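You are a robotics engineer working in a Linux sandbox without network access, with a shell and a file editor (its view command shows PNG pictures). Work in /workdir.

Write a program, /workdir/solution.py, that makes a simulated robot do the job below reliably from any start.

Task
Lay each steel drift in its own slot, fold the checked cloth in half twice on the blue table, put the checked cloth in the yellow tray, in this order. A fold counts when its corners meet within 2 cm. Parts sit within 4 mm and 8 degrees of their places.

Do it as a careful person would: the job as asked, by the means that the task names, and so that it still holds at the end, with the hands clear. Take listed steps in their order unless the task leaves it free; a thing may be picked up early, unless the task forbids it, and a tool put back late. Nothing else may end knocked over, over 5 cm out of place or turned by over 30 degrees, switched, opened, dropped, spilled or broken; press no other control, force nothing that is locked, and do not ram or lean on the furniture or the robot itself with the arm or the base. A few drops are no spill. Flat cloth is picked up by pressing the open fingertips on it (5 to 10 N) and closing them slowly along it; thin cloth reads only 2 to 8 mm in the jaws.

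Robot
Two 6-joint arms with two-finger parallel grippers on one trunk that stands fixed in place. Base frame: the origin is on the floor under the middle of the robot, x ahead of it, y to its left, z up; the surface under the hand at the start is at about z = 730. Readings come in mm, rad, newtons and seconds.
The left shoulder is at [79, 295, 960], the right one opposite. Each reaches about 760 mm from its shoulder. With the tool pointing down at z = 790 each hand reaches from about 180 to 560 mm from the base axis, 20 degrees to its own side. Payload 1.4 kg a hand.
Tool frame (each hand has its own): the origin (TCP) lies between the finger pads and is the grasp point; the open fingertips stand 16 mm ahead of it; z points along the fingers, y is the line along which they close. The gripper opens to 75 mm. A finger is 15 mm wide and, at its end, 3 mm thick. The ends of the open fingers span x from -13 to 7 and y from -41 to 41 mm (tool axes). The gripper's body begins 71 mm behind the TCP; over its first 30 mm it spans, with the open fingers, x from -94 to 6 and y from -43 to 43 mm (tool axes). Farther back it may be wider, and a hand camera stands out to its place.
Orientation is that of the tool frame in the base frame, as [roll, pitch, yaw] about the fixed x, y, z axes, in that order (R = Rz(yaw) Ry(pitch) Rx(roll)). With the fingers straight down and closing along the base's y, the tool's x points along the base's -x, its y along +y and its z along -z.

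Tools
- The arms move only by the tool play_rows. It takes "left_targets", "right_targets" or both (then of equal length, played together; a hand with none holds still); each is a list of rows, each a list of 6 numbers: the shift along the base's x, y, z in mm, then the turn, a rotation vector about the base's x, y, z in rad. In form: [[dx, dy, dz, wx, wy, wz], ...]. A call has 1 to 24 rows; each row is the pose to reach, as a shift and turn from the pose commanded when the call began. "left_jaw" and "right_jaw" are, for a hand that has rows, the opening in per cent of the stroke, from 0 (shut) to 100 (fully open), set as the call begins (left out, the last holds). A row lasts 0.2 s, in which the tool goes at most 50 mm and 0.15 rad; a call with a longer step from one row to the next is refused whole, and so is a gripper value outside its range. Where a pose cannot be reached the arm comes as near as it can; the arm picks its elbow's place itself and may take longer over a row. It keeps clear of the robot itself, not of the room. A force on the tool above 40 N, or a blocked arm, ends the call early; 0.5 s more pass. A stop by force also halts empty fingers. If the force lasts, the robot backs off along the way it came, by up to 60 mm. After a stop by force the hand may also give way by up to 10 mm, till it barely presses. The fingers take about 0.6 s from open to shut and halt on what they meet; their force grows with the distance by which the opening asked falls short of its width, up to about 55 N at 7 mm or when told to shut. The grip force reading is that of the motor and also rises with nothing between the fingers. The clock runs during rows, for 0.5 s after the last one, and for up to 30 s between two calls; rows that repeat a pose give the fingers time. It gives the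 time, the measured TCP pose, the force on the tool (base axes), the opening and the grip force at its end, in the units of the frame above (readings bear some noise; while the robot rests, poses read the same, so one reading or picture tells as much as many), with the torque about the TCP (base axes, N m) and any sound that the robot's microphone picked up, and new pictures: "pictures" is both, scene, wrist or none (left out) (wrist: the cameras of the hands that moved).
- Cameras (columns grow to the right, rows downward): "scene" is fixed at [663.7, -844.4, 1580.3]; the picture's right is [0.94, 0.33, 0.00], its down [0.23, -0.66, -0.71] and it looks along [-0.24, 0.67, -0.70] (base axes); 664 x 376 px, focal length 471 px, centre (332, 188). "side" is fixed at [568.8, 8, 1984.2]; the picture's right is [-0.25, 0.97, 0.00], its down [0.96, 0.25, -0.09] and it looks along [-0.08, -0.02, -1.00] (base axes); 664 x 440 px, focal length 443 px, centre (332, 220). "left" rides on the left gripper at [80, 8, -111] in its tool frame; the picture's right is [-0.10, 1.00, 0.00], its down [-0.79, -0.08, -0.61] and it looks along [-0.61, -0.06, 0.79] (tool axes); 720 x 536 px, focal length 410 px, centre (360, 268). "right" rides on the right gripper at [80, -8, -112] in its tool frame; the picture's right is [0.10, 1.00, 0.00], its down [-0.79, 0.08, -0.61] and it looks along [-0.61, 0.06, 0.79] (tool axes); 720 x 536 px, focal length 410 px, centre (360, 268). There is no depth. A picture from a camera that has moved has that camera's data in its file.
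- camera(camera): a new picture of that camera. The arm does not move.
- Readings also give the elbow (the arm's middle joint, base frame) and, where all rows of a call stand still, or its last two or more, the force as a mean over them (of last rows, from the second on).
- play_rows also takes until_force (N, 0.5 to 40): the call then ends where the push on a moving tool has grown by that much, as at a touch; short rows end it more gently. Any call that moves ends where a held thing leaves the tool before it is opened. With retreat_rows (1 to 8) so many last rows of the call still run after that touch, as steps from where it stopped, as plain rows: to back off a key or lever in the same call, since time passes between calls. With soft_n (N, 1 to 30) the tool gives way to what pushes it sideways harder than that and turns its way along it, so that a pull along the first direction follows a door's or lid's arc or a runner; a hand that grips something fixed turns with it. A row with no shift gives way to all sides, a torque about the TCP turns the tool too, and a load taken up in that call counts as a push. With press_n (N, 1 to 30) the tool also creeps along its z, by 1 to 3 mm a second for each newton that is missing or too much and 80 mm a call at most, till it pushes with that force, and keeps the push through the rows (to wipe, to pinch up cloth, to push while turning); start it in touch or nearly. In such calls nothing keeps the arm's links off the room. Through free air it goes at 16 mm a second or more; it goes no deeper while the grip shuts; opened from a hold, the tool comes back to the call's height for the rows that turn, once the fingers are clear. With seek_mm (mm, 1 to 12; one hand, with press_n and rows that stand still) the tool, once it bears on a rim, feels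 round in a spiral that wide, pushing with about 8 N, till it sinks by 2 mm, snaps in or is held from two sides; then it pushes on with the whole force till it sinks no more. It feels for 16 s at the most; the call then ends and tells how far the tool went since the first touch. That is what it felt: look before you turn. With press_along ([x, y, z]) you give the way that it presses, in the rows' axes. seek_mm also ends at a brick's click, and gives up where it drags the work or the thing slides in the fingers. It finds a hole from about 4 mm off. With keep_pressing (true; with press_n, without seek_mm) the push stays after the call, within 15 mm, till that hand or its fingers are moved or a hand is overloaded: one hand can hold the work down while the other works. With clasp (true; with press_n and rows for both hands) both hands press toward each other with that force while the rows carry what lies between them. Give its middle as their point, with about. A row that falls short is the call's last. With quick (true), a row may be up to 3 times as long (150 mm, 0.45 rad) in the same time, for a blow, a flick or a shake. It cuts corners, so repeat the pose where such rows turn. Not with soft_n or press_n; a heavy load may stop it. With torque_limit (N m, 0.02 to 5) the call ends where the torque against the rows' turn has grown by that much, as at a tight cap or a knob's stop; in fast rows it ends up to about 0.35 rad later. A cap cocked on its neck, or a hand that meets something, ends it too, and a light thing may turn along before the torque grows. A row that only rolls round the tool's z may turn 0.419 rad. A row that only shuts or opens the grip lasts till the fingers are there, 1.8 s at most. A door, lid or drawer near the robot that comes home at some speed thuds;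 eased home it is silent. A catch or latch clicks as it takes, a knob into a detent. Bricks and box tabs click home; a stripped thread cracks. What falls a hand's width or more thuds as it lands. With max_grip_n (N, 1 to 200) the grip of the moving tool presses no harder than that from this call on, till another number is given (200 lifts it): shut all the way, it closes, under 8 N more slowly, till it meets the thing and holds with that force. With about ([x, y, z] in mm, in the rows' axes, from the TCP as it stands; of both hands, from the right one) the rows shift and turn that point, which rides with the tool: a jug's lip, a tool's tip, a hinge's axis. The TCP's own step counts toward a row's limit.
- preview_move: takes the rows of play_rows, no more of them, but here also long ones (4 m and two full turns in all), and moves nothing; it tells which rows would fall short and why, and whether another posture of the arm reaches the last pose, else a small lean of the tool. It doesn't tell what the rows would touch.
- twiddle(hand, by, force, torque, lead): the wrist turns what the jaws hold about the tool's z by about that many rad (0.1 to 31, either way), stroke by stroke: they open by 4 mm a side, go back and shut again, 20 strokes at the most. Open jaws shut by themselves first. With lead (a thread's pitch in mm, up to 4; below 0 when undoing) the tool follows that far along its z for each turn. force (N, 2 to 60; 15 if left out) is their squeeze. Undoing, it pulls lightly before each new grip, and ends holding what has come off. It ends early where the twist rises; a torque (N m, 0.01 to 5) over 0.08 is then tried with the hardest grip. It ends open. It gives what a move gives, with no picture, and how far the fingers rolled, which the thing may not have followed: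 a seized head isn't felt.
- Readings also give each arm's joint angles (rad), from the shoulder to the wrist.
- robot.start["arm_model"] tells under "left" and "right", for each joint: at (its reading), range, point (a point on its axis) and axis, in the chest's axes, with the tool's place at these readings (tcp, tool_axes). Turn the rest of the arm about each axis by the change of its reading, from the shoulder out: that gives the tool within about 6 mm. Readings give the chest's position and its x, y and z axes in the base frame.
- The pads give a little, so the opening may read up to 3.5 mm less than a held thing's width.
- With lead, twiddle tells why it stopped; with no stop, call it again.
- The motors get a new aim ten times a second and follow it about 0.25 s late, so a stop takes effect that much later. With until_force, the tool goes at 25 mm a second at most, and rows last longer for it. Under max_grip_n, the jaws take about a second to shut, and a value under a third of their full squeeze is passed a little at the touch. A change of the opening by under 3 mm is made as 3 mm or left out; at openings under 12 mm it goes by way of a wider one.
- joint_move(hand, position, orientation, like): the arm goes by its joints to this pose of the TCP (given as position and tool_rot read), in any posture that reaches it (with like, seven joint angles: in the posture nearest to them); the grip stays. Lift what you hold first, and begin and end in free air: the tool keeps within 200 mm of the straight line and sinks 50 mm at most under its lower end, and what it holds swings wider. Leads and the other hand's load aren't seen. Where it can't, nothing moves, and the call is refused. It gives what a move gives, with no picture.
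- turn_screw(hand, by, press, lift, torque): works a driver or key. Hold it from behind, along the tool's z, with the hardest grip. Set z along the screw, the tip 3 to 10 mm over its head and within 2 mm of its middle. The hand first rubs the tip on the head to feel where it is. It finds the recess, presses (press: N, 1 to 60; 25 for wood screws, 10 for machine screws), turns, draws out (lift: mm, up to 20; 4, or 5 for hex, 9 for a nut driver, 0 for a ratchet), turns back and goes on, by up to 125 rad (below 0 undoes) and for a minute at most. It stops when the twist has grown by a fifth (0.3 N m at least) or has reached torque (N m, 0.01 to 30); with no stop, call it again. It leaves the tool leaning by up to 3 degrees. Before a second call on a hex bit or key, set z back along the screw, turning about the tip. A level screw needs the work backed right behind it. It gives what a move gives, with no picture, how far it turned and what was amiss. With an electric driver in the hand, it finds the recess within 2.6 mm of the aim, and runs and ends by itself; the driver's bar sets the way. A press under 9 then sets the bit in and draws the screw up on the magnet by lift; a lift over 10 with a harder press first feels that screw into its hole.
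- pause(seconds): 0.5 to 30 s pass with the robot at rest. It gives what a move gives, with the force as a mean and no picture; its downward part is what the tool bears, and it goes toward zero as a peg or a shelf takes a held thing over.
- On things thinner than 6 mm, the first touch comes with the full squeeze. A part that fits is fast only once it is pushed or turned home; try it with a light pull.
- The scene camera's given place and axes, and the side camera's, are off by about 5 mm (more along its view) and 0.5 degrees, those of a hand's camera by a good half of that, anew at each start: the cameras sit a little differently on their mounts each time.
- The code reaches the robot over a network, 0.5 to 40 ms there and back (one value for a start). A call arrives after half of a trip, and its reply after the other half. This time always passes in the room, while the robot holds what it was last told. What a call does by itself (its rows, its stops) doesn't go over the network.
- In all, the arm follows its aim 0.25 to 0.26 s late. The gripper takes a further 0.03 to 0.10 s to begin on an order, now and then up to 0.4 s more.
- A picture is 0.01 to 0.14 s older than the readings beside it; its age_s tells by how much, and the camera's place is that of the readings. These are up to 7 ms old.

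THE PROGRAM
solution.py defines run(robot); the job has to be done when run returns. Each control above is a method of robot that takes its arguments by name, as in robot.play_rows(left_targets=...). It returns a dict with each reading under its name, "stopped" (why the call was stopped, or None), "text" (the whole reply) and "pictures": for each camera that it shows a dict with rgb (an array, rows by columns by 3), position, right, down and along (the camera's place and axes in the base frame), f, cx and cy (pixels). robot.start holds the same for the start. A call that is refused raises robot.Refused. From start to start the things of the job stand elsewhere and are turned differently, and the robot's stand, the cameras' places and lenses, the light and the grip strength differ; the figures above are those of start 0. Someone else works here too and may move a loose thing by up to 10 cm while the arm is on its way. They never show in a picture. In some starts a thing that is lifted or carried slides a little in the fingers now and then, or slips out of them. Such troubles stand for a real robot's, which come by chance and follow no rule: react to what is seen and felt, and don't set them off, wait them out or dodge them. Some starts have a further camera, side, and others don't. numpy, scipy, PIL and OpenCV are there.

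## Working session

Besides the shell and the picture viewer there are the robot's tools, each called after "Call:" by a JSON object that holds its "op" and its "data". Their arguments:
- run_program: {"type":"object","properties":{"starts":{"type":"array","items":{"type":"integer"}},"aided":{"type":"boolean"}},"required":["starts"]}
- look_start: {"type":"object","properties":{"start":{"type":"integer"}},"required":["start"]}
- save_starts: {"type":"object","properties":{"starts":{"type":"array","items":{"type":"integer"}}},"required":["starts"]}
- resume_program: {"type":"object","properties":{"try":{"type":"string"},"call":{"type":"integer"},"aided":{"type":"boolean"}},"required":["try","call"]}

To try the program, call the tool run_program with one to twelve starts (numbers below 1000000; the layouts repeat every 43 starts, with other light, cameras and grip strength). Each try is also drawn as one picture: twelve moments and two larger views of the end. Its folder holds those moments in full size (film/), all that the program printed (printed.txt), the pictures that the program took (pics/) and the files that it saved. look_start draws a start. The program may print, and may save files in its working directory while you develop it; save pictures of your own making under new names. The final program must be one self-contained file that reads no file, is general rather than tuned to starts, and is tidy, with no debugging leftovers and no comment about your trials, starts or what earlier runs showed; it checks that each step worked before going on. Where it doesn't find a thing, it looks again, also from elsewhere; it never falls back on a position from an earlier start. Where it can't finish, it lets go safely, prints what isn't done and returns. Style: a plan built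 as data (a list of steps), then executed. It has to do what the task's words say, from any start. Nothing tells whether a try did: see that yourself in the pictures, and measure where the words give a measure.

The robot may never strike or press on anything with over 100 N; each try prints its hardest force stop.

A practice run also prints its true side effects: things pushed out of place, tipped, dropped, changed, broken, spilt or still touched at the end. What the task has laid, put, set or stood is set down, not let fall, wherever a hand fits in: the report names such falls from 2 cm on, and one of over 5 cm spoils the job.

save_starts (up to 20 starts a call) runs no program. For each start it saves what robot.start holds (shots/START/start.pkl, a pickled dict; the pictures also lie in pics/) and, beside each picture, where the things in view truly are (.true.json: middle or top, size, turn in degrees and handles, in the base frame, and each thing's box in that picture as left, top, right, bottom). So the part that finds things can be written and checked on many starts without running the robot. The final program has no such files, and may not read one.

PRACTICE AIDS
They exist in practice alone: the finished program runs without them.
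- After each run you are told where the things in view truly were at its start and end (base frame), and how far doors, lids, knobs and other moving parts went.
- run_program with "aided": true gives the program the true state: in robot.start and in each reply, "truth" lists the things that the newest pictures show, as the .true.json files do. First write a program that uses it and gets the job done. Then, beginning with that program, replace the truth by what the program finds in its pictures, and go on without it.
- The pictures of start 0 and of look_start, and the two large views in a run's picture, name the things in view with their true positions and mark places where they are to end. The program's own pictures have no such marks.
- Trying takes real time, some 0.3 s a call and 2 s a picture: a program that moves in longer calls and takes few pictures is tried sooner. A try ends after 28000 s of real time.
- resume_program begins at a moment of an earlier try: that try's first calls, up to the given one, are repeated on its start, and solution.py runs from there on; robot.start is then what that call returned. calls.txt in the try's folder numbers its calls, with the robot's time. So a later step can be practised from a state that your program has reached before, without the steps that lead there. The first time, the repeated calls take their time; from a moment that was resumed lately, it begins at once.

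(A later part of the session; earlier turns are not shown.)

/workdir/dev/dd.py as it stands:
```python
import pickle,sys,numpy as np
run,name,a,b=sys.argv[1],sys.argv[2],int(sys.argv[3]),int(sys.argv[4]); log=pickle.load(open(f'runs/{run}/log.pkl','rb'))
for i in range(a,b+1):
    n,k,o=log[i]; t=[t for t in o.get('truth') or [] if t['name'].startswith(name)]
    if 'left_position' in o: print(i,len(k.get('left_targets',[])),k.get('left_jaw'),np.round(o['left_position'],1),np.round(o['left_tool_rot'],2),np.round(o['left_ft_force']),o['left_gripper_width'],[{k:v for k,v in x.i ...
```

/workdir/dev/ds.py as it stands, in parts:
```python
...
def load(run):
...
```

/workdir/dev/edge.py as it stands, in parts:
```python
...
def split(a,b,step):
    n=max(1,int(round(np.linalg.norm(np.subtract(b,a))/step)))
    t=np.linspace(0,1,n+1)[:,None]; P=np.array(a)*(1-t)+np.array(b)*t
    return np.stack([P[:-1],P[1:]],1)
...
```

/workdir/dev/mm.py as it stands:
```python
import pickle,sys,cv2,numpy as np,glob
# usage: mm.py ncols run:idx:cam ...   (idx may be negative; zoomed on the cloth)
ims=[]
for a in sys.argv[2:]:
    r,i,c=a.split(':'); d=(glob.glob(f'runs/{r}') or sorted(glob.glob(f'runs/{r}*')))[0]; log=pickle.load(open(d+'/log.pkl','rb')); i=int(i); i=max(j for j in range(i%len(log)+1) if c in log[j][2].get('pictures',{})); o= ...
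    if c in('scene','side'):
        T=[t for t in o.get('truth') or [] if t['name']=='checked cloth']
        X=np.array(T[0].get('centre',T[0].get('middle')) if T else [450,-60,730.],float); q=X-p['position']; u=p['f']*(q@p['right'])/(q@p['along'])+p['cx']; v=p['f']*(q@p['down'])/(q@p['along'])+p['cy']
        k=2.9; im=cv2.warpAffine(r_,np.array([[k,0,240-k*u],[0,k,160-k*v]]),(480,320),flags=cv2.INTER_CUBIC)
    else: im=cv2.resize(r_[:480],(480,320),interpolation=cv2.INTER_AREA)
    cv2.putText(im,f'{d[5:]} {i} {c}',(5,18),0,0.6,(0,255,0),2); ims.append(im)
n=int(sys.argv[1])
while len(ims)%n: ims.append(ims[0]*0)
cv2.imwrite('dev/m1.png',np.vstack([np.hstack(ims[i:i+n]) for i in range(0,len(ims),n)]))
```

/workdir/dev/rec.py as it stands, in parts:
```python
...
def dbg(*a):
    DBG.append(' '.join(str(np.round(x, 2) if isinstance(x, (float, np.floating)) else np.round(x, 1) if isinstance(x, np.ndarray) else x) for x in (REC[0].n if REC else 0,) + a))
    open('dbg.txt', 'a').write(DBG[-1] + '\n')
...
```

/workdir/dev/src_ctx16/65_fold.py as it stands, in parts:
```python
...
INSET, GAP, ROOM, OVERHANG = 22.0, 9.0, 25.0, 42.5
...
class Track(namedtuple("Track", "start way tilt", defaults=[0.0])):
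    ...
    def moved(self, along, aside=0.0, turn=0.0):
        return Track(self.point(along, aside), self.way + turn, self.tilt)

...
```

```bash
cd /workdir; cat > dev/f2.py <<'E'
import glob,re,sys,numpy as np,pickle
np.set_printoptions(suppress=True, precision=0, linewidth=200)
for d in sorted(glob.glob('runs/*_start*')):
    if int(d[5:8])<int(sys.argv[1]): continue
    try: L=open(d+'/dbg.txt').read().split('\n')
    except: continue
    out=[]; log=None
    for l in L:
        if 'scoop' in l: break
        m=re.match(r'(\d+) cloth \[(.*?)\] (\S+) \[(.*?)\]',l)
        if m:
            log=log or pickle.load(open(d+'/log.pkl','rb'))
            t=[t for t in log[int(m[1])][2].get('truth') or [] if t['name']=='checked cloth']
            if t: c=np.array(t[0]['own_corners']); out.append(f"{np.array(t[0]['centre'][:2])} {m[3]} top {t[0].get('top_z',731)-731:.0f} size {m[4]}")
    if out: print(d[5:],' -> '.join(out))
E
python3 dev/f2.py 104
```

```text
104_start44 [485. -35.] 0.11 top 9 size 318.9 312.5 -> [481. -34.] 0.05 top 7 size 315.7 317.1
104_start46 [435. -31.] 0.15 top 9 size 318.5 310.  -> [471. -29.] 0.01 top 6 size 316.2 316.2
104_start47 [515. -30.] 0.19 top 9 size 318.  309.5 -> [523. -31.] 0.04 top 6 size 315.6 314.4
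104_start50 [448. -38.] 0.05 top 9 size 316.8 309.8 -> [468. -38.] 0.01 top 6 size 315.  314.5
104_start52 [485. -35.] 0.12 top 9 size 317.4 310.  -> [476. -34.] 0.04 top 6 size 314.7 316.1
104_start56 [535. -35.] 0.11 top 9 size 322.7 314.5 -> [532. -35.] 0.05 top 6 size 320.8 318.3
104_start64 [435. -35.] 0.12 top 9 size 318.4 310.3 -> [460. -24.] 0.02 top 5 size 315.5 317.7
104_start70 [435. -35.] 0.11 top 9 size 316.5 309.2 -> [455. -33.] 0.02 top 6 size 314.2 315.7
104_start87 [485. -35.] 0.11 top 9 size 321.9 313.4 -> [482. -35.] 0.06 top 7 size 318.6 316.9
104_start89 [435. -31.] 0.15 top 9 size 320.1 312.3 -> [471. -29.] 0.02 top 6 size 317.6 319.4
104_start90 [515. -30.] 0.18 top 9 size 315.2 307.4 -> [521. -29.] 0.06 top 6 size 312.5 312.7
104_start93 [448. -38.] 0.06 top 9 size 317.4 310.  -> [471. -37.] 0.01 top 6 size 315.3 314.4
108_start141 [602. -88.] 0.07 top 10 size 316.8 303.9 -> [602. -88.] 0.07 top 10 size 316.8 303.9 -> [602. -88.] 0.07 top 10 size 316.7 303.6 -> [602. -88.] 0.07 top 10 size 316.5 304. 
108_start144 [ 574. -138.] 0.09 top 9 size 319. 311. -> [ 530. -142.] -0.04 top 6 size 316.6 317.2
108_start146 [479. -16.] 0.08 top 9 size 321.9 318.1 -> [471. -17.] 0.02 top 6 size 320.  322.9
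108_start152 [ 464. -125.] -0.0 top 9 size 318.  312.7
108_start161 [ 485. -137.] 0.12 top 9 size 319.9 311.4 -> [ 524. -129.] -0.0 top 6 size 318.  316.9
108_start162 [586.  34.] -0.03 top 9 size 318.7 311. 
108_start166 [402. -37.] 0.15 top 9 size 320.5 314.4 -> [465. -36.] 0.02 top 6 size 318.4 319.4
111_start161 [445. -73.] -0.09 top 15 size 157.2 156.8
119_start270 [602. -88.] 0.07 top 10 size 321.6 308.9 -> [539. -76.] 0.02 top 3 size 320.5 320.3
119_start281 [ 463. -118.] -0.01 top 6 size 312.8 317.5
120_start260 [516. -73.] 0.12 top 9 size 318.2 310.6 -> [526. -71.] 0.04 top 6 size 314.8 316.5
120_start266 [562. -28.] 0.02 top 9 size 320.4 312.1
120_start268 [535. -85.] 0.13 top 9 size 319.  311.3 -> [527. -84.] 0.05 top 6 size 316.1 317.4
120_start273 [ 574. -138.] 0.1 top 9 size 318. 310. -> [ 535. -140.] -0.0 top 4 size 316.8 316.6
120_start275 [479. -16.] 0.08 top 9 size 320.1 313.2 -> [469. -17.] 0.01 top 6 size 317.9 318.4
120_start277 [474. -15.] 0.24 top 9 size 319.5 310.5 -> [464. -17.] 0.05 top 6 size 315.6 318.7
120_start290 [ 485. -137.] 0.12 top 9 size 320.7 309.8 -> [ 525. -130.] -0.0 top 6 size 317.6 312.4
120_start291 [586.  34.] -0.04 top 9 size 318.1 309.4
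120_start295 [402. -37.] 0.15 top 9 size 318.8 311.7 -> [457. -35.] 0.01 top 6 size 316.3 317.2
120_start298 [535. -85.] 0.11 top 9 size 321.6 313.3 -> [533. -85.] 0.06 top 7 size 319.5 316.4
```

```bash
cd /workdir; cat > dev/f3.py <<'E'
import glob,re,sys,numpy as np
for d in sorted(glob.glob('runs/*_start*')):
    if int(d[5:8])<int(sys.argv[1]): continue
    try: L=open(d+'/dbg.txt').read().split('\n')
    except: continue
    out=[]
    for i,l in enumerate(L):
        if re.match(r'\d+ t landed',l):
            cs=[re.match(r'\d+ corner (\S+) \[(.*)\] (\S+)',x) for x in L[i+1:i+3]]
            out.append(' '.join(f"{float(m[1]):4.0f}:{float(m[2].split()[0]):5.1f},{float(m[3]):5.2f}" for m in cs if m))
        m=re.match(r'\d+ T fold2 (.*) XY (\d+) ALL (\d+)',l)
        if m: out.append(m[1]+' XY '+m[2]); break
    if out: print(d[5:].ljust(13),' | '.join(out))
E
python3 dev/f3.py 104
```

```text
104_start44    181: -2.5,-0.04  185: -0.6, 0.05 |   78:  1.5,-0.09   70: -5.8,-0.09 | 2,6,1 11,3,2 7,-1,8 XY 11
104_start46    370: -4.8,-0.29  156:  1.5, 0.05 |   95:  4.1,-0.06   43: -2.8,-0.06 | 1,3,1 4,-1,6 -3,-4,6 XY 8
104_start47    208: -2.8,-0.06  185:  1.0, 0.09 |   67:  7.1,-0.06   38:  0.7,-0.06 | 1,3,1 4,3,6 -2,0,6 XY 6
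104_start50    100: -2.2, 0.02  135:  1.4, 0.05 |  122:  3.3,-0.06  155: -6.8,-0.09 | -1,2,2 9,2,9 5,-1,11 XY 10
104_start52    172: -2.2,-0.03  181: -0.8, 0.05 |   71:  1.0,-0.07   72: -6.0,-0.04 | 1,3,1 10,1,6 3,-2,6 XY 10
104_start56    206: -1.5,-0.04  223: -0.9, 0.06 |   51: -2.4, 0.05   59: -0.1, 0.05 | 2,5,1 2,-1,6 -3,-4,6 XY 10
104_start64    315: -2.1,-0.12  191:  2.0, 0.06 |   95:  3.8,-0.09   80: -6.8,-0.09 | 1,3,1 10,3,5 3,-2,4 XY 10
104_start70    238:  1.4,-0.04  192:  1.3, 0.05 |   97:  0.9,-0.06   81: -4.1,-0.04 | 2,7,2 8,0,6 4,-3,6 XY 10
104_start87    198: -3.2,-0.07  199: -0.5, 0.05 |   82: -0.4,-0.03  100: -0.7, 0.00 | 1,5,2 5,2,6 0,-2,6 XY 7
104_start89    374: -3.8,-0.01  157:  0.4, 0.05 |   87: -3.1, 0.02   54: -0.3, 0.02 | 2,5,1 4,1,4 0,-1,5 XY 6
104_start90    225: -1.5,-0.04  169:  2.6, 0.03 |   50: -1.7, 0.00   70: -2.6,-0.01 | 1,6,2 8,-1,4 0,-3,5 XY 9
104_start93    160: -2.5,-0.04  123: -1.6, 0.05 |   54:  3.2,-0.03   55:  2.0,-0.01 | 1,4,1 2,0,4 -2,0,6 XY 5
108_start144   291: -4.8,-0.12  184: -1.1, 0.03 |   98: 13.6,-0.13   51:  1.2,-0.10 | 2,4,1 4,10,7 -1,9,8 XY 10
108_start146   221: -3.8,-0.01  201:  3.8, 0.08 |  123:  5.6,-0.10   63: -5.1,-0.06 | 3,6,2 8,10,3 3,8,7 XY 12
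108_start152   184: -3.7,-0.06  138:  1.7, 0.08 |  236: -1.5,-0.03  148: -5.5,-0.03 | 1,3,1 7,5,10 3,2,10 XY 8
108_start161   223: -4.3,-0.04  173:  1.8, 0.03 |   59:  5.2,-0.03   44:  3.1, 0.00 | 2,4,1 -1,7,5 -9,1,5 XY 11
108_start162   190: -1.8,-0.06  170:  0.7, 0.08 |   44: -7.3, 0.03   44: -4.4, 0.03 | 1,4,1 4,1,7 0,-3,7 XY 7
108_start166   221: -3.7,-0.06  347:  0.5, 0.15 |   91: -6.6, 0.11   63:  2.7, 0.09 | 0,4,1 11,6,6 4,5,7 XY 12
119_start270   188: -3.5,-0.06  302: -1.3, 0.23 |  253: -1.7,-0.03  338: -3.6,-0.03 | 1,3,1 12,5,5 6,3,6 XY 13
119_start281   298: -4.3,-0.12  167:  2.2, 0.09 |  232: -0.1,-0.06  296: -5.2,-0.03 | 2,3,1 14,5,6 9,1,6 XY 14
120_start260   266: -5.5,-0.13  199: -0.3, 0.03 |  378: -6.4, 0.02  230: -4.2, 0.02 | 2,5,1 14,1,5 9,-2,5 XY 14
120_start266   303: -4.2,-0.12  204:  0.4, 0.05 |  405:  7.0,-0.03  369: -0.9,-0.03 | -2,-2,1 16,13,5 9,11,6 XY 23
120_start268   179: -4.1,-0.03  190:  0.2, 0.05 |  230: -1.5,-0.04  254: -6.4,-0.06 | 1,4,1 14,2,5 9,-3,5 XY 14
120_start273   187: -3.8,-0.01  229:  0.5, 0.12 |  146:  1.9, 0.00  152:  1.4, 0.00 | 2,5,2 6,5,5 2,3,5 XY 7
120_start275   230: -1.3,-0.04  142:  0.1, 0.06 |  307: -1.8,-0.04  343: -7.3,-0.03 | 2,5,1 15,5,3 7,1,4 XY 15
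120_start277   297: -3.6,-0.13  151:  0.5, 0.05 |   94:  6.7,-0.07  126: -2.2,-0.06 | 3,4,2 11,3,8 7,1,10 XY 11
120_start290   207: -3.4,-0.10  216: -7.8, 0.24
120_start291   203: -1.9,-0.06  177:  1.4, 0.09 |  179: -1.8, 0.00  150: -0.6, 0.02 | 2,4,1 10,0,4 3,-5,5 XY 10
120_start295   277: -3.1,-0.12  202:  3.3, 0.05 |  186: -0.4,-0.04  205: -7.4,-0.07 | 2,5,1 17,4,3 9,0,3 XY 17
120_start298   210: -2.1,-0.07  156: -0.6, 0.09 |  406: -1.9,-0.01  221: -3.0, 0.00 | 2,6,1 13,9,4 7,6,6 XY 15
```

```bash
cd /workdir; diff dev/src_ctx15/65_fold.py src/65_fold.py | head -90; grep -h "T scoop" runs/108_*/dbg.txt runs/104_start[45]*/dbg.txt | cut -c1-120
```

```text
5c5
< INSET, GAP, ROOM = 22.0, 9.0, 25.0
---
> INSET, GAP, ROOM, OVERHANG = 22.0, 9.0, 25.0, 42.5
10,14c10,14
< # right jaw's reading with every layer in it. How it is laid: at what height, with what allowances along the fold's
< # way and across it, and where it is patted flat.
< Hem = namedtuple("Hem", "thick span tilt force squeeze full low spare skew pats", defaults=[None] * 5)
< SINGLE_HEM = Hem(thick=1, span=60, tilt=0.0, force=9, squeeze=7, full=1.0, low=3, spare=-3, skew=-5, pats=())
< DOUBLE_HEM = Hem(thick=3, span=62, tilt=0.47, force=8, squeeze=60, full=5.3, low=7, spare=2, skew=0, pats=(18, 33))
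---
> # right jaw's reading with every layer in it. How it is laid: at what height, with what allowance across the fold's
> # way, and where it is patted flat.
> Hem = namedtuple("Hem", "thick span tilt force squeeze full low skew pats", defaults=[None] * 4)
> SINGLE_HEM = Hem(thick=1, span=60, tilt=0.0, force=9, squeeze=7, full=1.0, low=3, skew=-5, pats=())
> DOUBLE_HEM = Hem(thick=3, span=62, tilt=0.47, force=8, squeeze=60, full=5.3, low=7, skew=0, pats=(18, 33))
160a161,165
>     def room(self, cloth):
>         """How far the patch keeps off the board and the tray, up to as much as it needs."""
>         board = Patch(self.bench.board.p[:2], self.bench.board.yaw, BOARD_SIZE, 1.0)
>         return min(gap_to(cloth, rim_of(board)), gap_to(cloth, rim_of(self.tray)), ROOM)
> 
162,166c167,169
<         """The patch moved sideways as far as it needs to keep off the board and the tray."""
<         board = self.bench.board
<         rims = np.vstack([rim_of(Patch(board.p[:2], board.yaw, BOARD_SIZE, 1.0)), rim_of(self.tray)])
<         shift = max(np.arange(-120.0, 121, 4), key=lambda y: min(gap_to(cloth, rims - [0, y]), ROOM) - 0.1 * abs(y))
<         return cloth._replace(centre=cloth.centre + [0, shift])
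---
>         """The patch moved sideways as far as that takes."""
>         choices = [cloth._replace(centre=cloth.centre + [0, shift]) for shift in np.arange(-120.0, 121, 4)]
>         return max(choices, key=lambda choice: self.room(choice) - 0.1 * norm(choice.centre - cloth.centre))
202c205
<     def square_up(self, cloth):
---
>     def square_up(self, cloth, anyway):
204,206c207,208
<         for _ in range(3):
<             place = np.array([self.front + CLOTH / 2 + 15, cloth.centre[1]])
<             goal = self.with_room(cloth._replace(centre=place, yaw=0.0))
---
>         for turn in range(3):
>             goal = self.with_room(Patch(np.array([self.front + CLOTH / 2 + 15, cloth.centre[1]]), 0.0, OPEN, 1.0))
208c210,211
<             if abs(cloth.yaw) < 0.07 and abs(aside) < 14 and ahead > -25:
---
>             free = self.room(cloth) > self.room(goal) - 15
>             if free and abs(cloth.yaw) < 0.07 and abs(aside) < 14 and ahead > -25 and (turn or not anyway):
231c234
<         down. Returns the tracks, starting at the closed fingers, and how much cloth each hand has taken."""
---
>         down. Returns the tracks, starting at the closed fingers."""
240d242
<         taken = {arm: (arm.pose(TIP)[:2] - track.start) @ toward(track.way) + span / 2 for arm, track in tracks.items()}
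247c249
<         return held, taken
---
>         return held
259c261
<         held, taken = self.scoop({arm: near._replace(start=track.start) for arm, track in zip(rig.arms, seen)}, hem)
---
>         held = self.scoop({arm: near._replace(start=track.start) for arm, track in zip(rig.arms, seen)}, hem)
261c263
<         dbg('T scoop', *[int(v) for v in taken.values()], 'jaws', *[arm.opening for arm in rig.arms], 'behind', behind)
---
>         dbg('T scoop', 'jaws', *[arm.opening for arm in rig.arms], 'behind', behind)
264c266
<             return held, taken
---
>             return held
271c273
<     def carry_over(self, near, width, hem, held, taken):
---
>     def carry_over(self, near, width, hem, held):
279,280c281
<             return {arm: far.moved(taken[arm] + hem.spare - arm.side * slant, hem.skew - arm.side * half)
<                     for arm in rig.arms}
---
>             return {arm: far.moved(OVERHANG - arm.side * slant, hem.skew - arm.side * half) for arm in rig.arms}
285c286
<         far = self.far_hem(near.moved(back + 234 - np.mean(list(taken.values())), 0, np.pi), width, 60)
---
>         far = self.far_hem(near.moved(back + 189, 0, np.pi), width, 60)
323,326c324,327
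<         grips = self.take_corners(near, width, hem)
<         if grips:
<             self.lay_hem(self.carry_over(near, width, hem, *grips), hem)
<         return bool(grips)
---
>         held = self.take_corners(near, width, hem)
172 T scoop 47 45 jaws 2.3 2.3 behind 0.0
210 T scoop 47 46 jaws 3.9 5.1 behind 0.0
237 T scoop 48 45 jaws 3.9 6.6 behind 0.0
197 T scoop 47 44 jaws 2.4 2.4 behind 0.0
234 T scoop 49 46 jaws 5.0 6.4 behind 0.0
166 T scoop 47 44 jaws 2.8 2.5 behind 0.0
204 T scoop 48 45 jaws 4.2 4.8 behind 0.0
231 T scoop 49 43 jaws 4.2 7.0 behind 0.0
183 T scoop 48 44 jaws 2.3 2.9 behind 0.0
222 T scoop 49 47 jaws 6.3 6.3 behind 0.0
242 T scoop 44 46 jaws 2.4 2.4 behind 0.0
280 T scoop 47 46 jaws 4.0 6.0 behind 0.0
172 T scoop 45 44 jaws 2.3 2.9 behind 0.0
210 T scoop 48 45 jaws 4.2 5.5 behind 0.0
61 T scoop 46 46 jaws 2.3 2.3 behind 0.06
99 T scoop 47 45 jaws 3.8 6.3 behind 0.0
53 T scoop 44 44 jaws 2.5 2.8 behind 0.0
90 T scoop 48 46 jaws 4.5 5.0 behind 0.0
116 T scoop 46 46 jaws 4.2 7.8 behind 0.0
55 T scoop 44 45 jaws 2.5 2.5 behind 0.0
92 T scoop 48 44 jaws 4.2 6.5 behind 0.0
56 T scoop 44 45 jaws 2.3 2.3 behind 0.0
92 T scoop 45 45 jaws 3.5 4.7 behind 0.0
118 T scoop 45 45 jaws 3.5 7.0 behind 0.0
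56 T scoop 48 45 jaws 2.8 2.3 behind 0.0
94 T scoop 47 44 jaws 3.5 4.8 behind 0.0
120 T scoop 46 42 jaws 3.2 4.8 behind 0.0
146 T scoop 47 45 jaws 3.7 5.5 behind 0.0
54 T scoop 46 45 jaws 2.4 2.4 behind 0.0
96 T scoop 48 48 jaws 6.5 6.1 behind 0.0
```

```bash
cd /workdir; python3 - <<'E'
p='src/65_fold.py'; s=open(p).read()
def rep(a,b):
    global s
    assert s.count(a)==1,(s.count(a),a); s=s.replace(a,b)
rep("INSET, GAP, ROOM, OVERHANG = 22.0, 9.0, 25.0, 42.5","INSET, GAP, ROOM = 22.0, 9.0, 25.0")
rep("""# right jaw's reading with every layer in it. How it is laid: at what height, with what allowance across the fold's
# way, and where it is patted flat.
Hem = namedtuple("Hem", "thick span tilt force squeeze full low skew pats", defaults=[None] * 4)
SINGLE_HEM = Hem(thick=1, span=60, tilt=0.0, force=9, squeeze=7, full=1.0, low=3, skew=-5, pats=())
DOUBLE_HEM = Hem(thick=3, span=62, tilt=0.47, force=8, squeeze=60, full=5.3, low=7, skew=0, pats=(18, 33))
""","""# right jaw's reading with every layer in it. How it is laid: at what height, how far short of the far hem, with what
# allowance across the fold's way, and where it is patted flat.
Hem = namedtuple("Hem", "thick span tilt force squeeze full low short skew pats", defaults=[None] * 5)
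SINGLE_HEM = Hem(thick=1, span=60, tilt=0.0, force=9, squeeze=7, full=1.0, low=3, short=42.5, skew=-5, pats=())
DOUBLE_HEM = Hem(thick=3, span=62, tilt=0.47, force=8, squeeze=60, full=5.3, low=7, short=49.5, skew=0, pats=(18, 33))
""")
rep("far.moved(OVERHANG - arm.side * slant","far.moved(hem.short - arm.side * slant")
open(p,'w').write(s)
E
cat dev/res.py; sed -n 80,140p dev/rec.py; cat dev/full2.py; awk '$1>=236 && $1<=345' runs/120_start266/dbg.txt | cut -c1-160 | tail -32
```

```text
def resume_job(R, run, step, last=99):
    rig = load_rig(R, f'/workdir/runs/{run}/step{step}.pkl'); plan = plan_for(rig); C = _LAUNDRY[-1]
    l = [l for l in open(f'/workdir/runs/{run}/dbg.txt') if ' board [' in l][-1]; open('dbg.txt', 'a').write(l)
    v = np.array(re.findall(r'[-\d.]+', l.split('board')[1]), float); C.bench.board = flat_pose(v[:3], v[3])
    C.tray, C.cloth = [s and Patch(*s) for s in pickle.load(open(f'/workdir/runs/{run}/state{step}.pkl', 'rb'))]
    try:
        for i, (aim, f, *a) in list(enumerate(plan))[step + 1:last]: f(*a); dbg('step', i, aim)
    except Exception as e: dbg('T FAILED', repr(e), traceback.format_exc())
    print(*[l.replace(' T ', ' ')[:300] for l in DBG if ' T ' in l], sep=' | ')
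_LAUNDRY = []; _linit = Laundry.__init__
def _li(s, *a): _linit(s, *a); _LAUNDRY.append(s)
Laundry.__init__ = _li
    import glob
    for d in sorted(glob.glob(f'/workdir/runs/{pattern}')):
        log = pickle.load(open(d + '/log.pkl', 'rb'))
        if any(abs(o.get('time_s', -9) - R.start['time_s']) < .3 and norm(np.subtract(o.get('right_position', 0), R.start['right_position'])) < .6 for _, _, o in log): return d.split('/')[-1]

def truth(tag, rig, pictures='both'):
    R = REC[0]
    if not R.truth: return
    rig.stay(rig.arms, 1, pictures=pictures); t = R.truth['checked cloth']; c = np.array(t['own_corners'])
    rel = lambda v: ','.join(str(int(x)) for x in v); worst = int(norm(c[:, None] - c).max())
    if tag in ('fold1', 'hanging'): dbg('T', tag, 'L', rel(c[3] - c[0]), 'R', rel(c[2] - c[1]), 'top', int(t['top_z'] - 730), 'jaws', *[a.opening for a in rig.arms])
    elif tag in ('fold2', 'end'): dbg('T', tag, *[rel((c[i] - c[1])[:2]) for i in (2, 3, 0)], 'ALL', worst, 'top', int(t['top_z'] - 730))
    else: dbg('t', tag, *[rel(p - [0, 0, 731]) for p in c], 'jaws', *[a.opening for a in rig.arms])
def cloth_job(rig, C, first=0, last=3):
    import traceback
    try:
        for i, (step, tag) in list(enumerate(((C.first_fold, 'fold1'), (C.second_fold, 'fold2'), (C.put_away, 'end'))))[first:last]:
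            step(); rig.park(*rig.arms); truth(tag, rig); dump_rig(rig, f'rig{i + 3}.pkl')
    except Exception as e: dbg('T', 'FAILED', repr(e)); open('dbg.txt', 'a').write(traceback.format_exc())
    print(*[l for l in DBG if ' T ' in l], sep='\n')

def truth(tag, rig, pictures=None):
    R = REC[0]
    if not R.truth: return
    if pictures and tag != 'landed': rig.stay(rig.arms, 1, pictures=pictures)
    t = R.truth['checked cloth']; c = np.array(t['own_corners'])
    rel = lambda v: ','.join(str(int(x)) for x in v); worst = int(norm(c[:, None] - c).max())

    if tag == 'fold1': dbg('T', tag, 'L', rel(c[0] - c[3]), 'R', rel(c[1] - c[2]), 'top', int(t['top_z'] - 730))
    elif tag in ('fold2', 'end'): dbg('T', tag, *[rel(c[i] - c[3]) for i in (0, 1, 2)], 'XY', int(norm((c[:, None] - c)[..., :2]).max()), 'ALL', worst, 'top', int(t['top_z'] - 730))
    else: dbg('t', tag, *[rel(p - [0, 0, 731]) for p in c], 'jaws', *[a.opening for a in rig.arms])

def cloth_job(rig, C, first=0, last=6):
    import traceback
    try:
        for i, step in list(enumerate((C.square_up, C.first_fold, C.turn_strip, C.second_fold, C.turn_packet, C.put_away)))[first:last]:
            step(); rig.park(*rig.arms); dump_rig(rig, f'step{i + 1}.pkl'); dbg('step', i + 1, 'tray', *(C.tray or ()))
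    except Exception as e: dbg('T', 'FAILED', repr(e)); open('dbg.txt', 'a').write(traceback.format_exc())
    print(*[l.replace(' T ', ' ') for l in DBG if ' T ' in l], sep=' | ')
_plan_for = plan_for
def plan_for(rig):
    plan = _plan_for(rig); C = plan[-2][1].__self__; out = []
    def wrapd(i, f):
        def g(*a):
            f(*a)
            if i >= 12: dump_rig(rig, f'step{i}.pkl'); pickle.dump((C.tray and tuple(C.tray), C.cloth and tuple(C.cloth)), open(f'state{i}.pkl', 'wb'))
            if i == 1: dbg('board', C.bench.board.p, C.bench.board.yaw)
        return g
    return [(s[0], wrapd(i, s[1]), *s[2:]) for i, s in enumerate(plan) if i not in SKIP]
SKIP = ()
def go(R):
    job(R)
    print(*[l.replace(' T ', ' ')[:300] for l in DBG if ' T ' in l], sep=' | ')
294 odd stopped in row 1 (left hand): the arm was blocked (forearm on the other arm); the commanded pose is now the me
294 T fold1 L 1,4,1 R 4,1,8 top 10
297 aim left [-5.5  1.  -1.8 -0.5  0.8 -0.2]
297 aim right [-0.1  0.4 -1.1  0.1  0.3 -0. ]
298 cloth [529.4  14.6] 0.32 [317.6 158.8] 1.01
301 corner 64.25 [0.3 0.6] 0.0
302 corner 69.43 [0.  1.6] 0.0
309 T scoop jaws 6.0 4.7 behind 0.0
309 t lifted 682,-35,1 432,-95,61 433,-98,56 681,-37,0 jaws 6.0 4.7
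312 T fold1 L 2,2,1 R 6,4,11 top 21
314 cloth [510.3  -0.5] 0.26 [313.2 159.1] 1.01
317 corner 104.34 [ 0.5 -4.6] 0.03
318 corner 200.63 [0.2 3.7] 0.02
326 T scoop jaws 4.7 5.5 behind 0.0
326 t lifted 648,-43,1 408,-105,64 409,-107,58 651,-41,0 jaws 4.7 5.5
327 t high 529,-79,1 358,-119,157 358,-121,150 532,-77,0 jaws 4.7 5.5
328 corner 222.21 [-9.4 -0.7] 0.17
328 corner 279.47 [  5.4 -12.1] 0.15
328 bottom [-3.6 -5.7] 0.09 130.39
329 t spread 537,-75,1 449,-108,86 450,-110,79 540,-72,0 jaws 4.7 5.5
330 corner 56.06 [-0.8  2.4] 0.03
330 corner 33.46 [-8.  3.] 0.0
330 bottom [-3.2  4. ] -0.06 112.3
333 t landed 534,-82,1 494,-86,23 495,-88,17 537,-79,0 jaws 4.7 5.5
334 corner 405.47 [ 7.  -3.9] -0.03
334 corner 368.84 [-0.9 -3.8] -0.03
334 bottom [ 1.9 -4.6] -0.07 113.12
336 t pinned 531,-84,10 499,-84,16 499,-86,11 535,-82,0 jaws 4.7 5.7
338 t opened 520,-91,5 525,-80,24 511,-84,24 523,-87,0 jaws 61.6 61.6
341 T fold2 -2,-2,1 16,13,5 9,11,6 XY 23 ALL 23 top 24
343 cloth [444.9 -17.5] 0.16 [155.7 161.5] 1.01
343 step 14 fold the cloth again
```

```bash
cd /workdir; awk '$1<=345' runs/120_start295/dbg.txt | sed 's/np.float[0-9]*//g' | cut -c1-150 | head -90
```

```text
22 step 0 locate the hands on the table
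26 board [530.2 290.8 746. ] 0.0
26 step 1 find the board with the slots
34 survey 0 [('long', (1.3)), ('medium', (1.6)), ('short', (1.5)), ('stubby', (1.4)), ('tiny', (1.3))]
36 hover long ('long', (0.58), (1.3))
36 aside 0
44 picked True 17.0
45 odd stopped in row 13 (left hand): the held thing left the tool; the commanded pose is now the measured one
51 aim left [-0.7 -0.8 -1.1  0.1  0.1  0. ]
58 survey 0 [('long', (1.5)), ('medium', (1.6)), ('short', (1.4)), ('stubby', (1.4))]
60 hover long ('long', (0.73), (1.8))
60 aside 0
68 picked False 40.1
71 step 2 lay the long drift if it lies handy
73 hover medium ('medium', (0.57), (1.2))
73 aside 0
81 picked True 17.0
83 ins medium 0.63 True [ 1.7 -0.  -0.6  0.  -0.3  0.2]
93 seated medium 0.75 0.75 [-1.4 -0.6 -0. ] -0.0
93 step 3 lay the medium drift if it lies handy
95 hover short ('short', (0.59), (1.2))
95 aside 0
103 picked True 17.0
105 ins short 0.66 True [ 1.1 -0.  -0.9  0.2 -0.4  0. ]
115 seated short 0.74 0.74 [-1.5  0.9  0. ] -0.0
115 step 4 lay the short drift if it lies handy
117 hover stubby ('stubby', (0.66), (1.6))
117 aside 0
122 picked True 17.0
124 ins stubby 0.63 True [ 0.5  0.  -1.1  0.4 -0.3  0.3]
134 seated stubby 0.72 0.72 [-1.9 -0.1 -0. ] -0.0
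134 step 5 lay the stubby drift if it lies handy
142 survey 0 [('long', (1.5)), ('tiny', (1.7))]
144 hover tiny ('tiny', (0.68), (1.8))
144 aside 14
148 picked False 30.3
159 survey 0 [('long', (1.5)), ('tiny', (1.3))]
161 hover tiny ('tiny', (0.64), (1.5))
161 aside 10
165 picked False 32.3
168 step 6 lay the tiny drift if it lies handy
170 hover long ('long', (0.74), (1.8))
170 aside 0
178 picked False 32.0
189 survey 0 [('long', (1.2)), ('tiny', (1.3))]
191 hover long ('long', (0.58), (1.2))
191 aside 15
198 picked False 39.8
213 survey 1 [('long', (0.8))]
215 hover long ('long', (0.67), (1.8))
215 aside 0
221 picked False 29.9
236 survey 1 [('long', (0.5))]
238 hover long ('long', (0.68), (1.8))
238 aside 0
246 picked False 32.0
265 survey 2 [('long', (0.4)), ('tiny', (0.8))]
267 hover long ('long', (0.61), (1.2))
267 aside 0
275 odd stopped in row 4 (left hand): the force on the tool passed its limit at 40 N (the readings are from after the 
278 picked True 17.0
280 ins long 0.63 True [ 0.9  0.  -1.4  0.2 -0.4  0.1]
291 aim left [-2.2  0.  -1.9 -0.1  0.2  0.3]
292 seated long 0.7 0.7 [-1.4  0.3 -0. ] 0.0
292 step 7 see the long drift into its slot
294 seated medium 0.74 0.74 [-1.4 -0.5 -0. ] -0.0
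294 step 8 see the medium drift into its slot
296 seated short 0.75 0.75 [-1.5  0.9  0. ] -0.0
296 step 9 see the short drift into its slot
298 seated stubby 0.71 0.71 [-2. -0.  0.] -0.01
298 step 10 see the stubby drift into its slot
300 hover tiny None
308 survey 0 [('tiny', (1.6))]
310 hover tiny ('tiny', (0.65), (1.5))
310 aside 0
315 picked True 16.7
317 ins tiny 0.7 True [ 0.9  0.  -0.4  0.3 -0.1 -0.1]
327 seated tiny 0.66 0.66 [-1.6 -0.1 -0. ] -0.0
327 step 11 see the tiny drift into its slot
330 aim right [-0.3 -0.7  0.5 -0.2  0.1 -0.3]
336 tray [ 476.4 -339.2] 0.1 [222. 222.] 1.38
336 step 12 find the tray
338 cloth [402.9 -33.5] 0.15 [318.8 311.7] 1.01
338 slide to [463.5 -33.5] 0.0
```

```bash
cd /workdir; python3 dev/mm.py 4 120_start295:60:left 120_start295:144:left 120_start295:161:left 120_start295:170:left 120_start295:191:left 120_start295:215:left 120_start295:238:left 120_start295:267:left; python3 dev/dd.py 120_start295 long 60 69 | cut -c1-190;python3 dev/dd.py 120_start295 long 170 179 | cut -c1-190; python3 dev/dd.py 120_start295 long 267 279 | cut -c1-190; python3 dev/dd.py 120_start295 tiny 144 148 | cut -c1-190
```

```text
60 1 None [400.9 337.3 828.8] [3.13 0.14 1.84] [-0.  0.  2.] 75.1 [{'centre': [409.0, 304.0, 738.0], 'yaw': -76.0, 'tilt': 60, 'foot_top_z': [726.0, 749.0]}] 
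61 4 53.333333333333336 [405.4 315.4 768.9] [3.13 0.29 1.84] [-2.  0. -1.] 40.1 [{'centre': [409.0, 304.0, 738.0], 'yaw': -76.0, 'tilt': 60, 'foot_top_z': [726.0, 749.0]}] 
62 2 None [406.1 313.7 769.8] [3.13 0.29 1.84] [ 0.  1. -1.] 40.1 [{'centre': [409.0, 304.0, 738.0], 'yaw': -76.0, 'tilt': 60, 'foot_top_z': [726.0, 749.0]}] 
63 4 None [409.1 313.4 762.6] [3.12 0.29 1.84] [-1.  0.  8.] 40.1 [{'centre': [409.0, 304.0, 738.0], 'yaw': -76.0, 'tilt': 60, 'foot_top_z': [726.0, 749.0]}] 
64 5 None [409.1 314.2 761.8] [3.12 0.29 1.84] [-2.  0. 12.] 40.1 [{'centre': [409.0, 304.0, 738.0], 'yaw': -76.0, 'tilt': 60, 'foot_top_z': [726.0, 749.0]}] 
65 5 None [436.3 319.6 766.1] [3.01 0.3  1.8 ] [-3.  0.  3.] 39.8 [{'centre': [414.0, 305.0, 738.0], 'yaw': -76.0, 'tilt': 60, 'foot_top_z': [726.0, 749.0]}] 
66 5 None [436.4 320.2 762.4] [3.12 0.29 1.84] [-4. -1. 12.] 39.8 [{'centre': [414.0, 305.0, 738.0], 'yaw': -76.0, 'tilt': 60, 'foot_top_z': [726.0, 749.0]}] 
67 5 None [428.3 317.3 762.7] [3.05 0.3  1.81] [ 4.  1. 14.] 39.4 [{'centre': [413.0, 304.0, 738.0], 'yaw': -76.0, 'tilt': 60, 'foot_top_z': [726.0, 749.0]}] 
68 5 None [435.1 319.5 762.7] [3.1  0.29 1.83] [-1. -0. 12.] 40.1 [{'centre': [413.0, 304.0, 738.0], 'yaw': -76.0, 'tilt': 60, 'foot_top_z': [726.0, 749.0]}] 
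69 2 None [435.4 319.6 764.5] [3.1  0.29 1.83] [ 0. -0.  2.] 40.1 [{'centre': [413.0, 304.0, 738.0], 'yaw': -76.0, 'tilt': 60, 'foot_top_z': [726.0, 749.0]}] 
170 1 None [402.5 337.7 829. ] [3.13 0.15 1.85] [ 0. -1. -1.] 75.1 [{'centre': [411.0, 304.0, 738.0], 'yaw': -75.0, 'tilt': 60, 'foot_top_z': [726.0, 749.0]}] 
171 4 53.333333333333336 [409.  313.2 770.7] [3.13 0.29 1.85] [1. 1. 0.] 40.1 [{'centre': [411.0, 304.0, 738.0], 'yaw': -75.0, 'tilt': 60, 'foot_top_z': [726.0, 749.0]}] 
172 3 None [408.3 313.2 762.4] [3.13 0.29 1.85] [-2.  0.  8.] 40.1 [{'centre': [411.0, 304.0, 738.0], 'yaw': -75.0, 'tilt': 60, 'foot_top_z': [726.0, 749.0]}] 
173 5 None [409.4 313.8 761.8] [3.13 0.29 1.85] [-3.  1. 12.] 40.1 [{'centre': [412.0, 304.0, 738.0], 'yaw': -76.0, 'tilt': 60, 'foot_top_z': [726.0, 749.0]}] 
174 5 None [424.  316.9 764.1] [3.07 0.29 1.83] [-4.  0.  8.] 40.1 [{'centre': [426.0, 306.0, 738.0], 'yaw': -80.0, 'tilt': 60, 'foot_top_z': [726.0, 749.0]}] 
175 5 None [423.8 317.  762.5] [3.12 0.28 1.85] [-4. -1. 13.] 39.8 [{'centre': [426.0, 306.0, 738.0], 'yaw': -80.0, 'tilt': 60, 'foot_top_z': [726.0, 749.0]}] 
176 5 None [392.  310.7 747.7] [-3.1   0.28  1.87] [-0.  1.  9.] 40.1 [{'centre': [404.0, 303.0, 738.0], 'yaw': -82.0, 'tilt': 60, 'foot_top_z': [726.0, 749.0]}] 
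177 5 None [393.4 311.5 747.6] [3.13 0.29 1.85] [0. 0. 5.] 40.1 [{'centre': [404.0, 303.0, 738.0], 'yaw': -82.0, 'tilt': 60, 'foot_top_z': [726.0, 749.0]}] 
178 5 0.0 [393.3 311.2 747.7] [3.13 0.29 1.85] [1. 0. 4.] 32.0 [{'centre': [404.0, 302.0, 738.0], 'yaw': -77.0, 'tilt': 60, 'foot_top_z': [726.0, 749.0]}] 
179 2 None [393.5 311.7 748.4] [3.13 0.29 1.85] [-0.  0.  2.] 32.0 [{'centre': [404.0, 302.0, 738.0], 'yaw': -77.0, 'tilt': 61, 'foot_top_z': [726.0, 749.0]}] 
267 1 None [377.5 330.9 827.5] [-3.14  0.14  2.18] [-1. -0.  1.] 74.8 [{'centre': [398.0, 301.0, 738.0], 'yaw': -80.0, 'tilt': 60, 'foot_top_z': [726.0, 749.0]}] 
268 6 53.333333333333336 [393.9 310.2 768.8] [3.13 0.29 1.77] [0. 0. 0.] 39.8 [{'centre': [398.0, 301.0, 738.0], 'yaw': -80.0, 'tilt': 60, 'foot_top_z': [726.0, 749.0]}] 
269 2 None [394.2 309.1 768.4] [3.13 0.29 1.77] [-1.  0.  0.] 39.8 [{'centre': [398.0, 301.0, 738.0], 'yaw': -80.0, 'tilt': 60, 'foot_top_z': [726.0, 749.0]}] 
270 2 None [397.5 309.5 770.3] [3.12 0.29 1.77] [ 0. -0.  0.] 39.8 [{'centre': [398.0, 301.0, 738.0], 'yaw': -80.0, 'tilt': 60, 'foot_top_z': [726.0, 749.0]}] 
271 4 None [399.9 308.5 758.2] [3.11 0.29 1.77] [-1.  0.  4.] 39.8 [{'centre': [398.0, 301.0, 738.0], 'yaw': -80.0, 'tilt': 60, 'foot_top_z': [726.0, 749.0]}] 
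272 5 None [399.9 310.  757.5] [3.11 0.29 1.77] [-2. -0.  9.] 39.8 [{'centre': [398.0, 301.0, 738.0], 'yaw': -80.0, 'tilt': 60, 'foot_top_z': [726.0, 749.0]}] 
273 5 None [420.  312.5 761.4] [3.03 0.29 1.74] [-4. -2.  4.] 39.8 [{'centre': [411.0, 302.0, 738.0], 'yaw': -81.0, 'tilt': 60, 'foot_top_z': [726.0, 749.0]}] 
274 5 None [420.2 312.4 761.2] [3.12 0.28 1.77] [-4. -0. 13.] 39.4 [{'centre': [411.0, 302.0, 738.0], 'yaw': -81.0, 'tilt': 60, 'foot_top_z': [726.0, 749.0]}] 
275 5 None [399.8 310.6 748.7] [-3.12  0.28  1.78] [-0. -0.  1.] 39.8 [{'centre': [411.0, 302.0, 738.0], 'yaw': -81.0, 'tilt': 60, 'foot_top_z': [726.0, 749.0]}] stopped in row 4 (left hand)
276 5 None [399.2 310.7 747.6] [3.14 0.28 1.78] [ 0. -0.  8.] 39.8 [{'centre': [411.0, 302.0, 738.0], 'yaw': -81.0, 'tilt': 60, 'foot_top_z': [726.0, 749.0]}] 
277 5 0.0 [401.5 311.3 747.4] [3.13 0.28 1.77] [0. 1. 6.] 17.0 [{'centre': [404.0, 301.0, 738.0], 'yaw': -80.0, 'tilt': 60, 'foot_top_z': [726.0, 749.0]}] 
278 5 None [401.1 310.8 789.1] [3.12 0.29 1.77] [ 0. -1. -2.] 17.0 [{'centre': [403.0, 301.0, 778.0], 'yaw': -80.0, 'tilt': 60, 'foot_top_z': [766.0, 790.0]}] 
279 14 None [525.7 388.5 795.5] [-3.1   0.39 -3.12] [ 0.  0. -2.] 17.0 [{'centre': [536.0, 384.0, 784.0], 'yaw': 0.0, 'tilt': 60, 'foot_top_z': [764.0, 804.0]}] 
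144 1 None [377.5 343.3 829. ] [3.13 0.15 1.87] [-0. -0.  1.] 75.1 [{'centre': [388.0, 309.0, 738.0], 'yaw': -76.0, 'tilt': 0, 'foot_top_z': [730.0, 746.0]}] 
145 4 53.333333333333336 [399.2 321.  769.3] [3.13 0.15 1.85] [0. 0. 1.] 40.1 [{'centre': [388.0, 309.0, 738.0], 'yaw': -76.0, 'tilt': 0, 'foot_top_z': [730.0, 746.0]}] 
146 3 None [395.6 320.5 751.7] [3.14 0.14 1.86] [-1.  0.  2.] 40.1 [{'centre': [388.0, 310.0, 738.0], 'yaw': -76.0, 'tilt': 0, 'foot_top_z': [730.0, 746.0]}] 
147 5 None [396.2 320.8 746.3] [3.14 0.14 1.86] [-1. -0.  0.] 40.1 [{'centre': [389.0, 310.0, 738.0], 'yaw': -75.0, 'tilt': 0, 'foot_top_z': [730.0, 746.0]}] 
148 5 0.0 [398.5 321.9 749.8] [3.13 0.14 1.86] [-0.  1.  7.] 30.3 [{'centre': [395.0, 311.0, 739.0], 'yaw': -75.0, 'tilt': 21, 'foot_top_z': [728.0, 749.0]}] 
```

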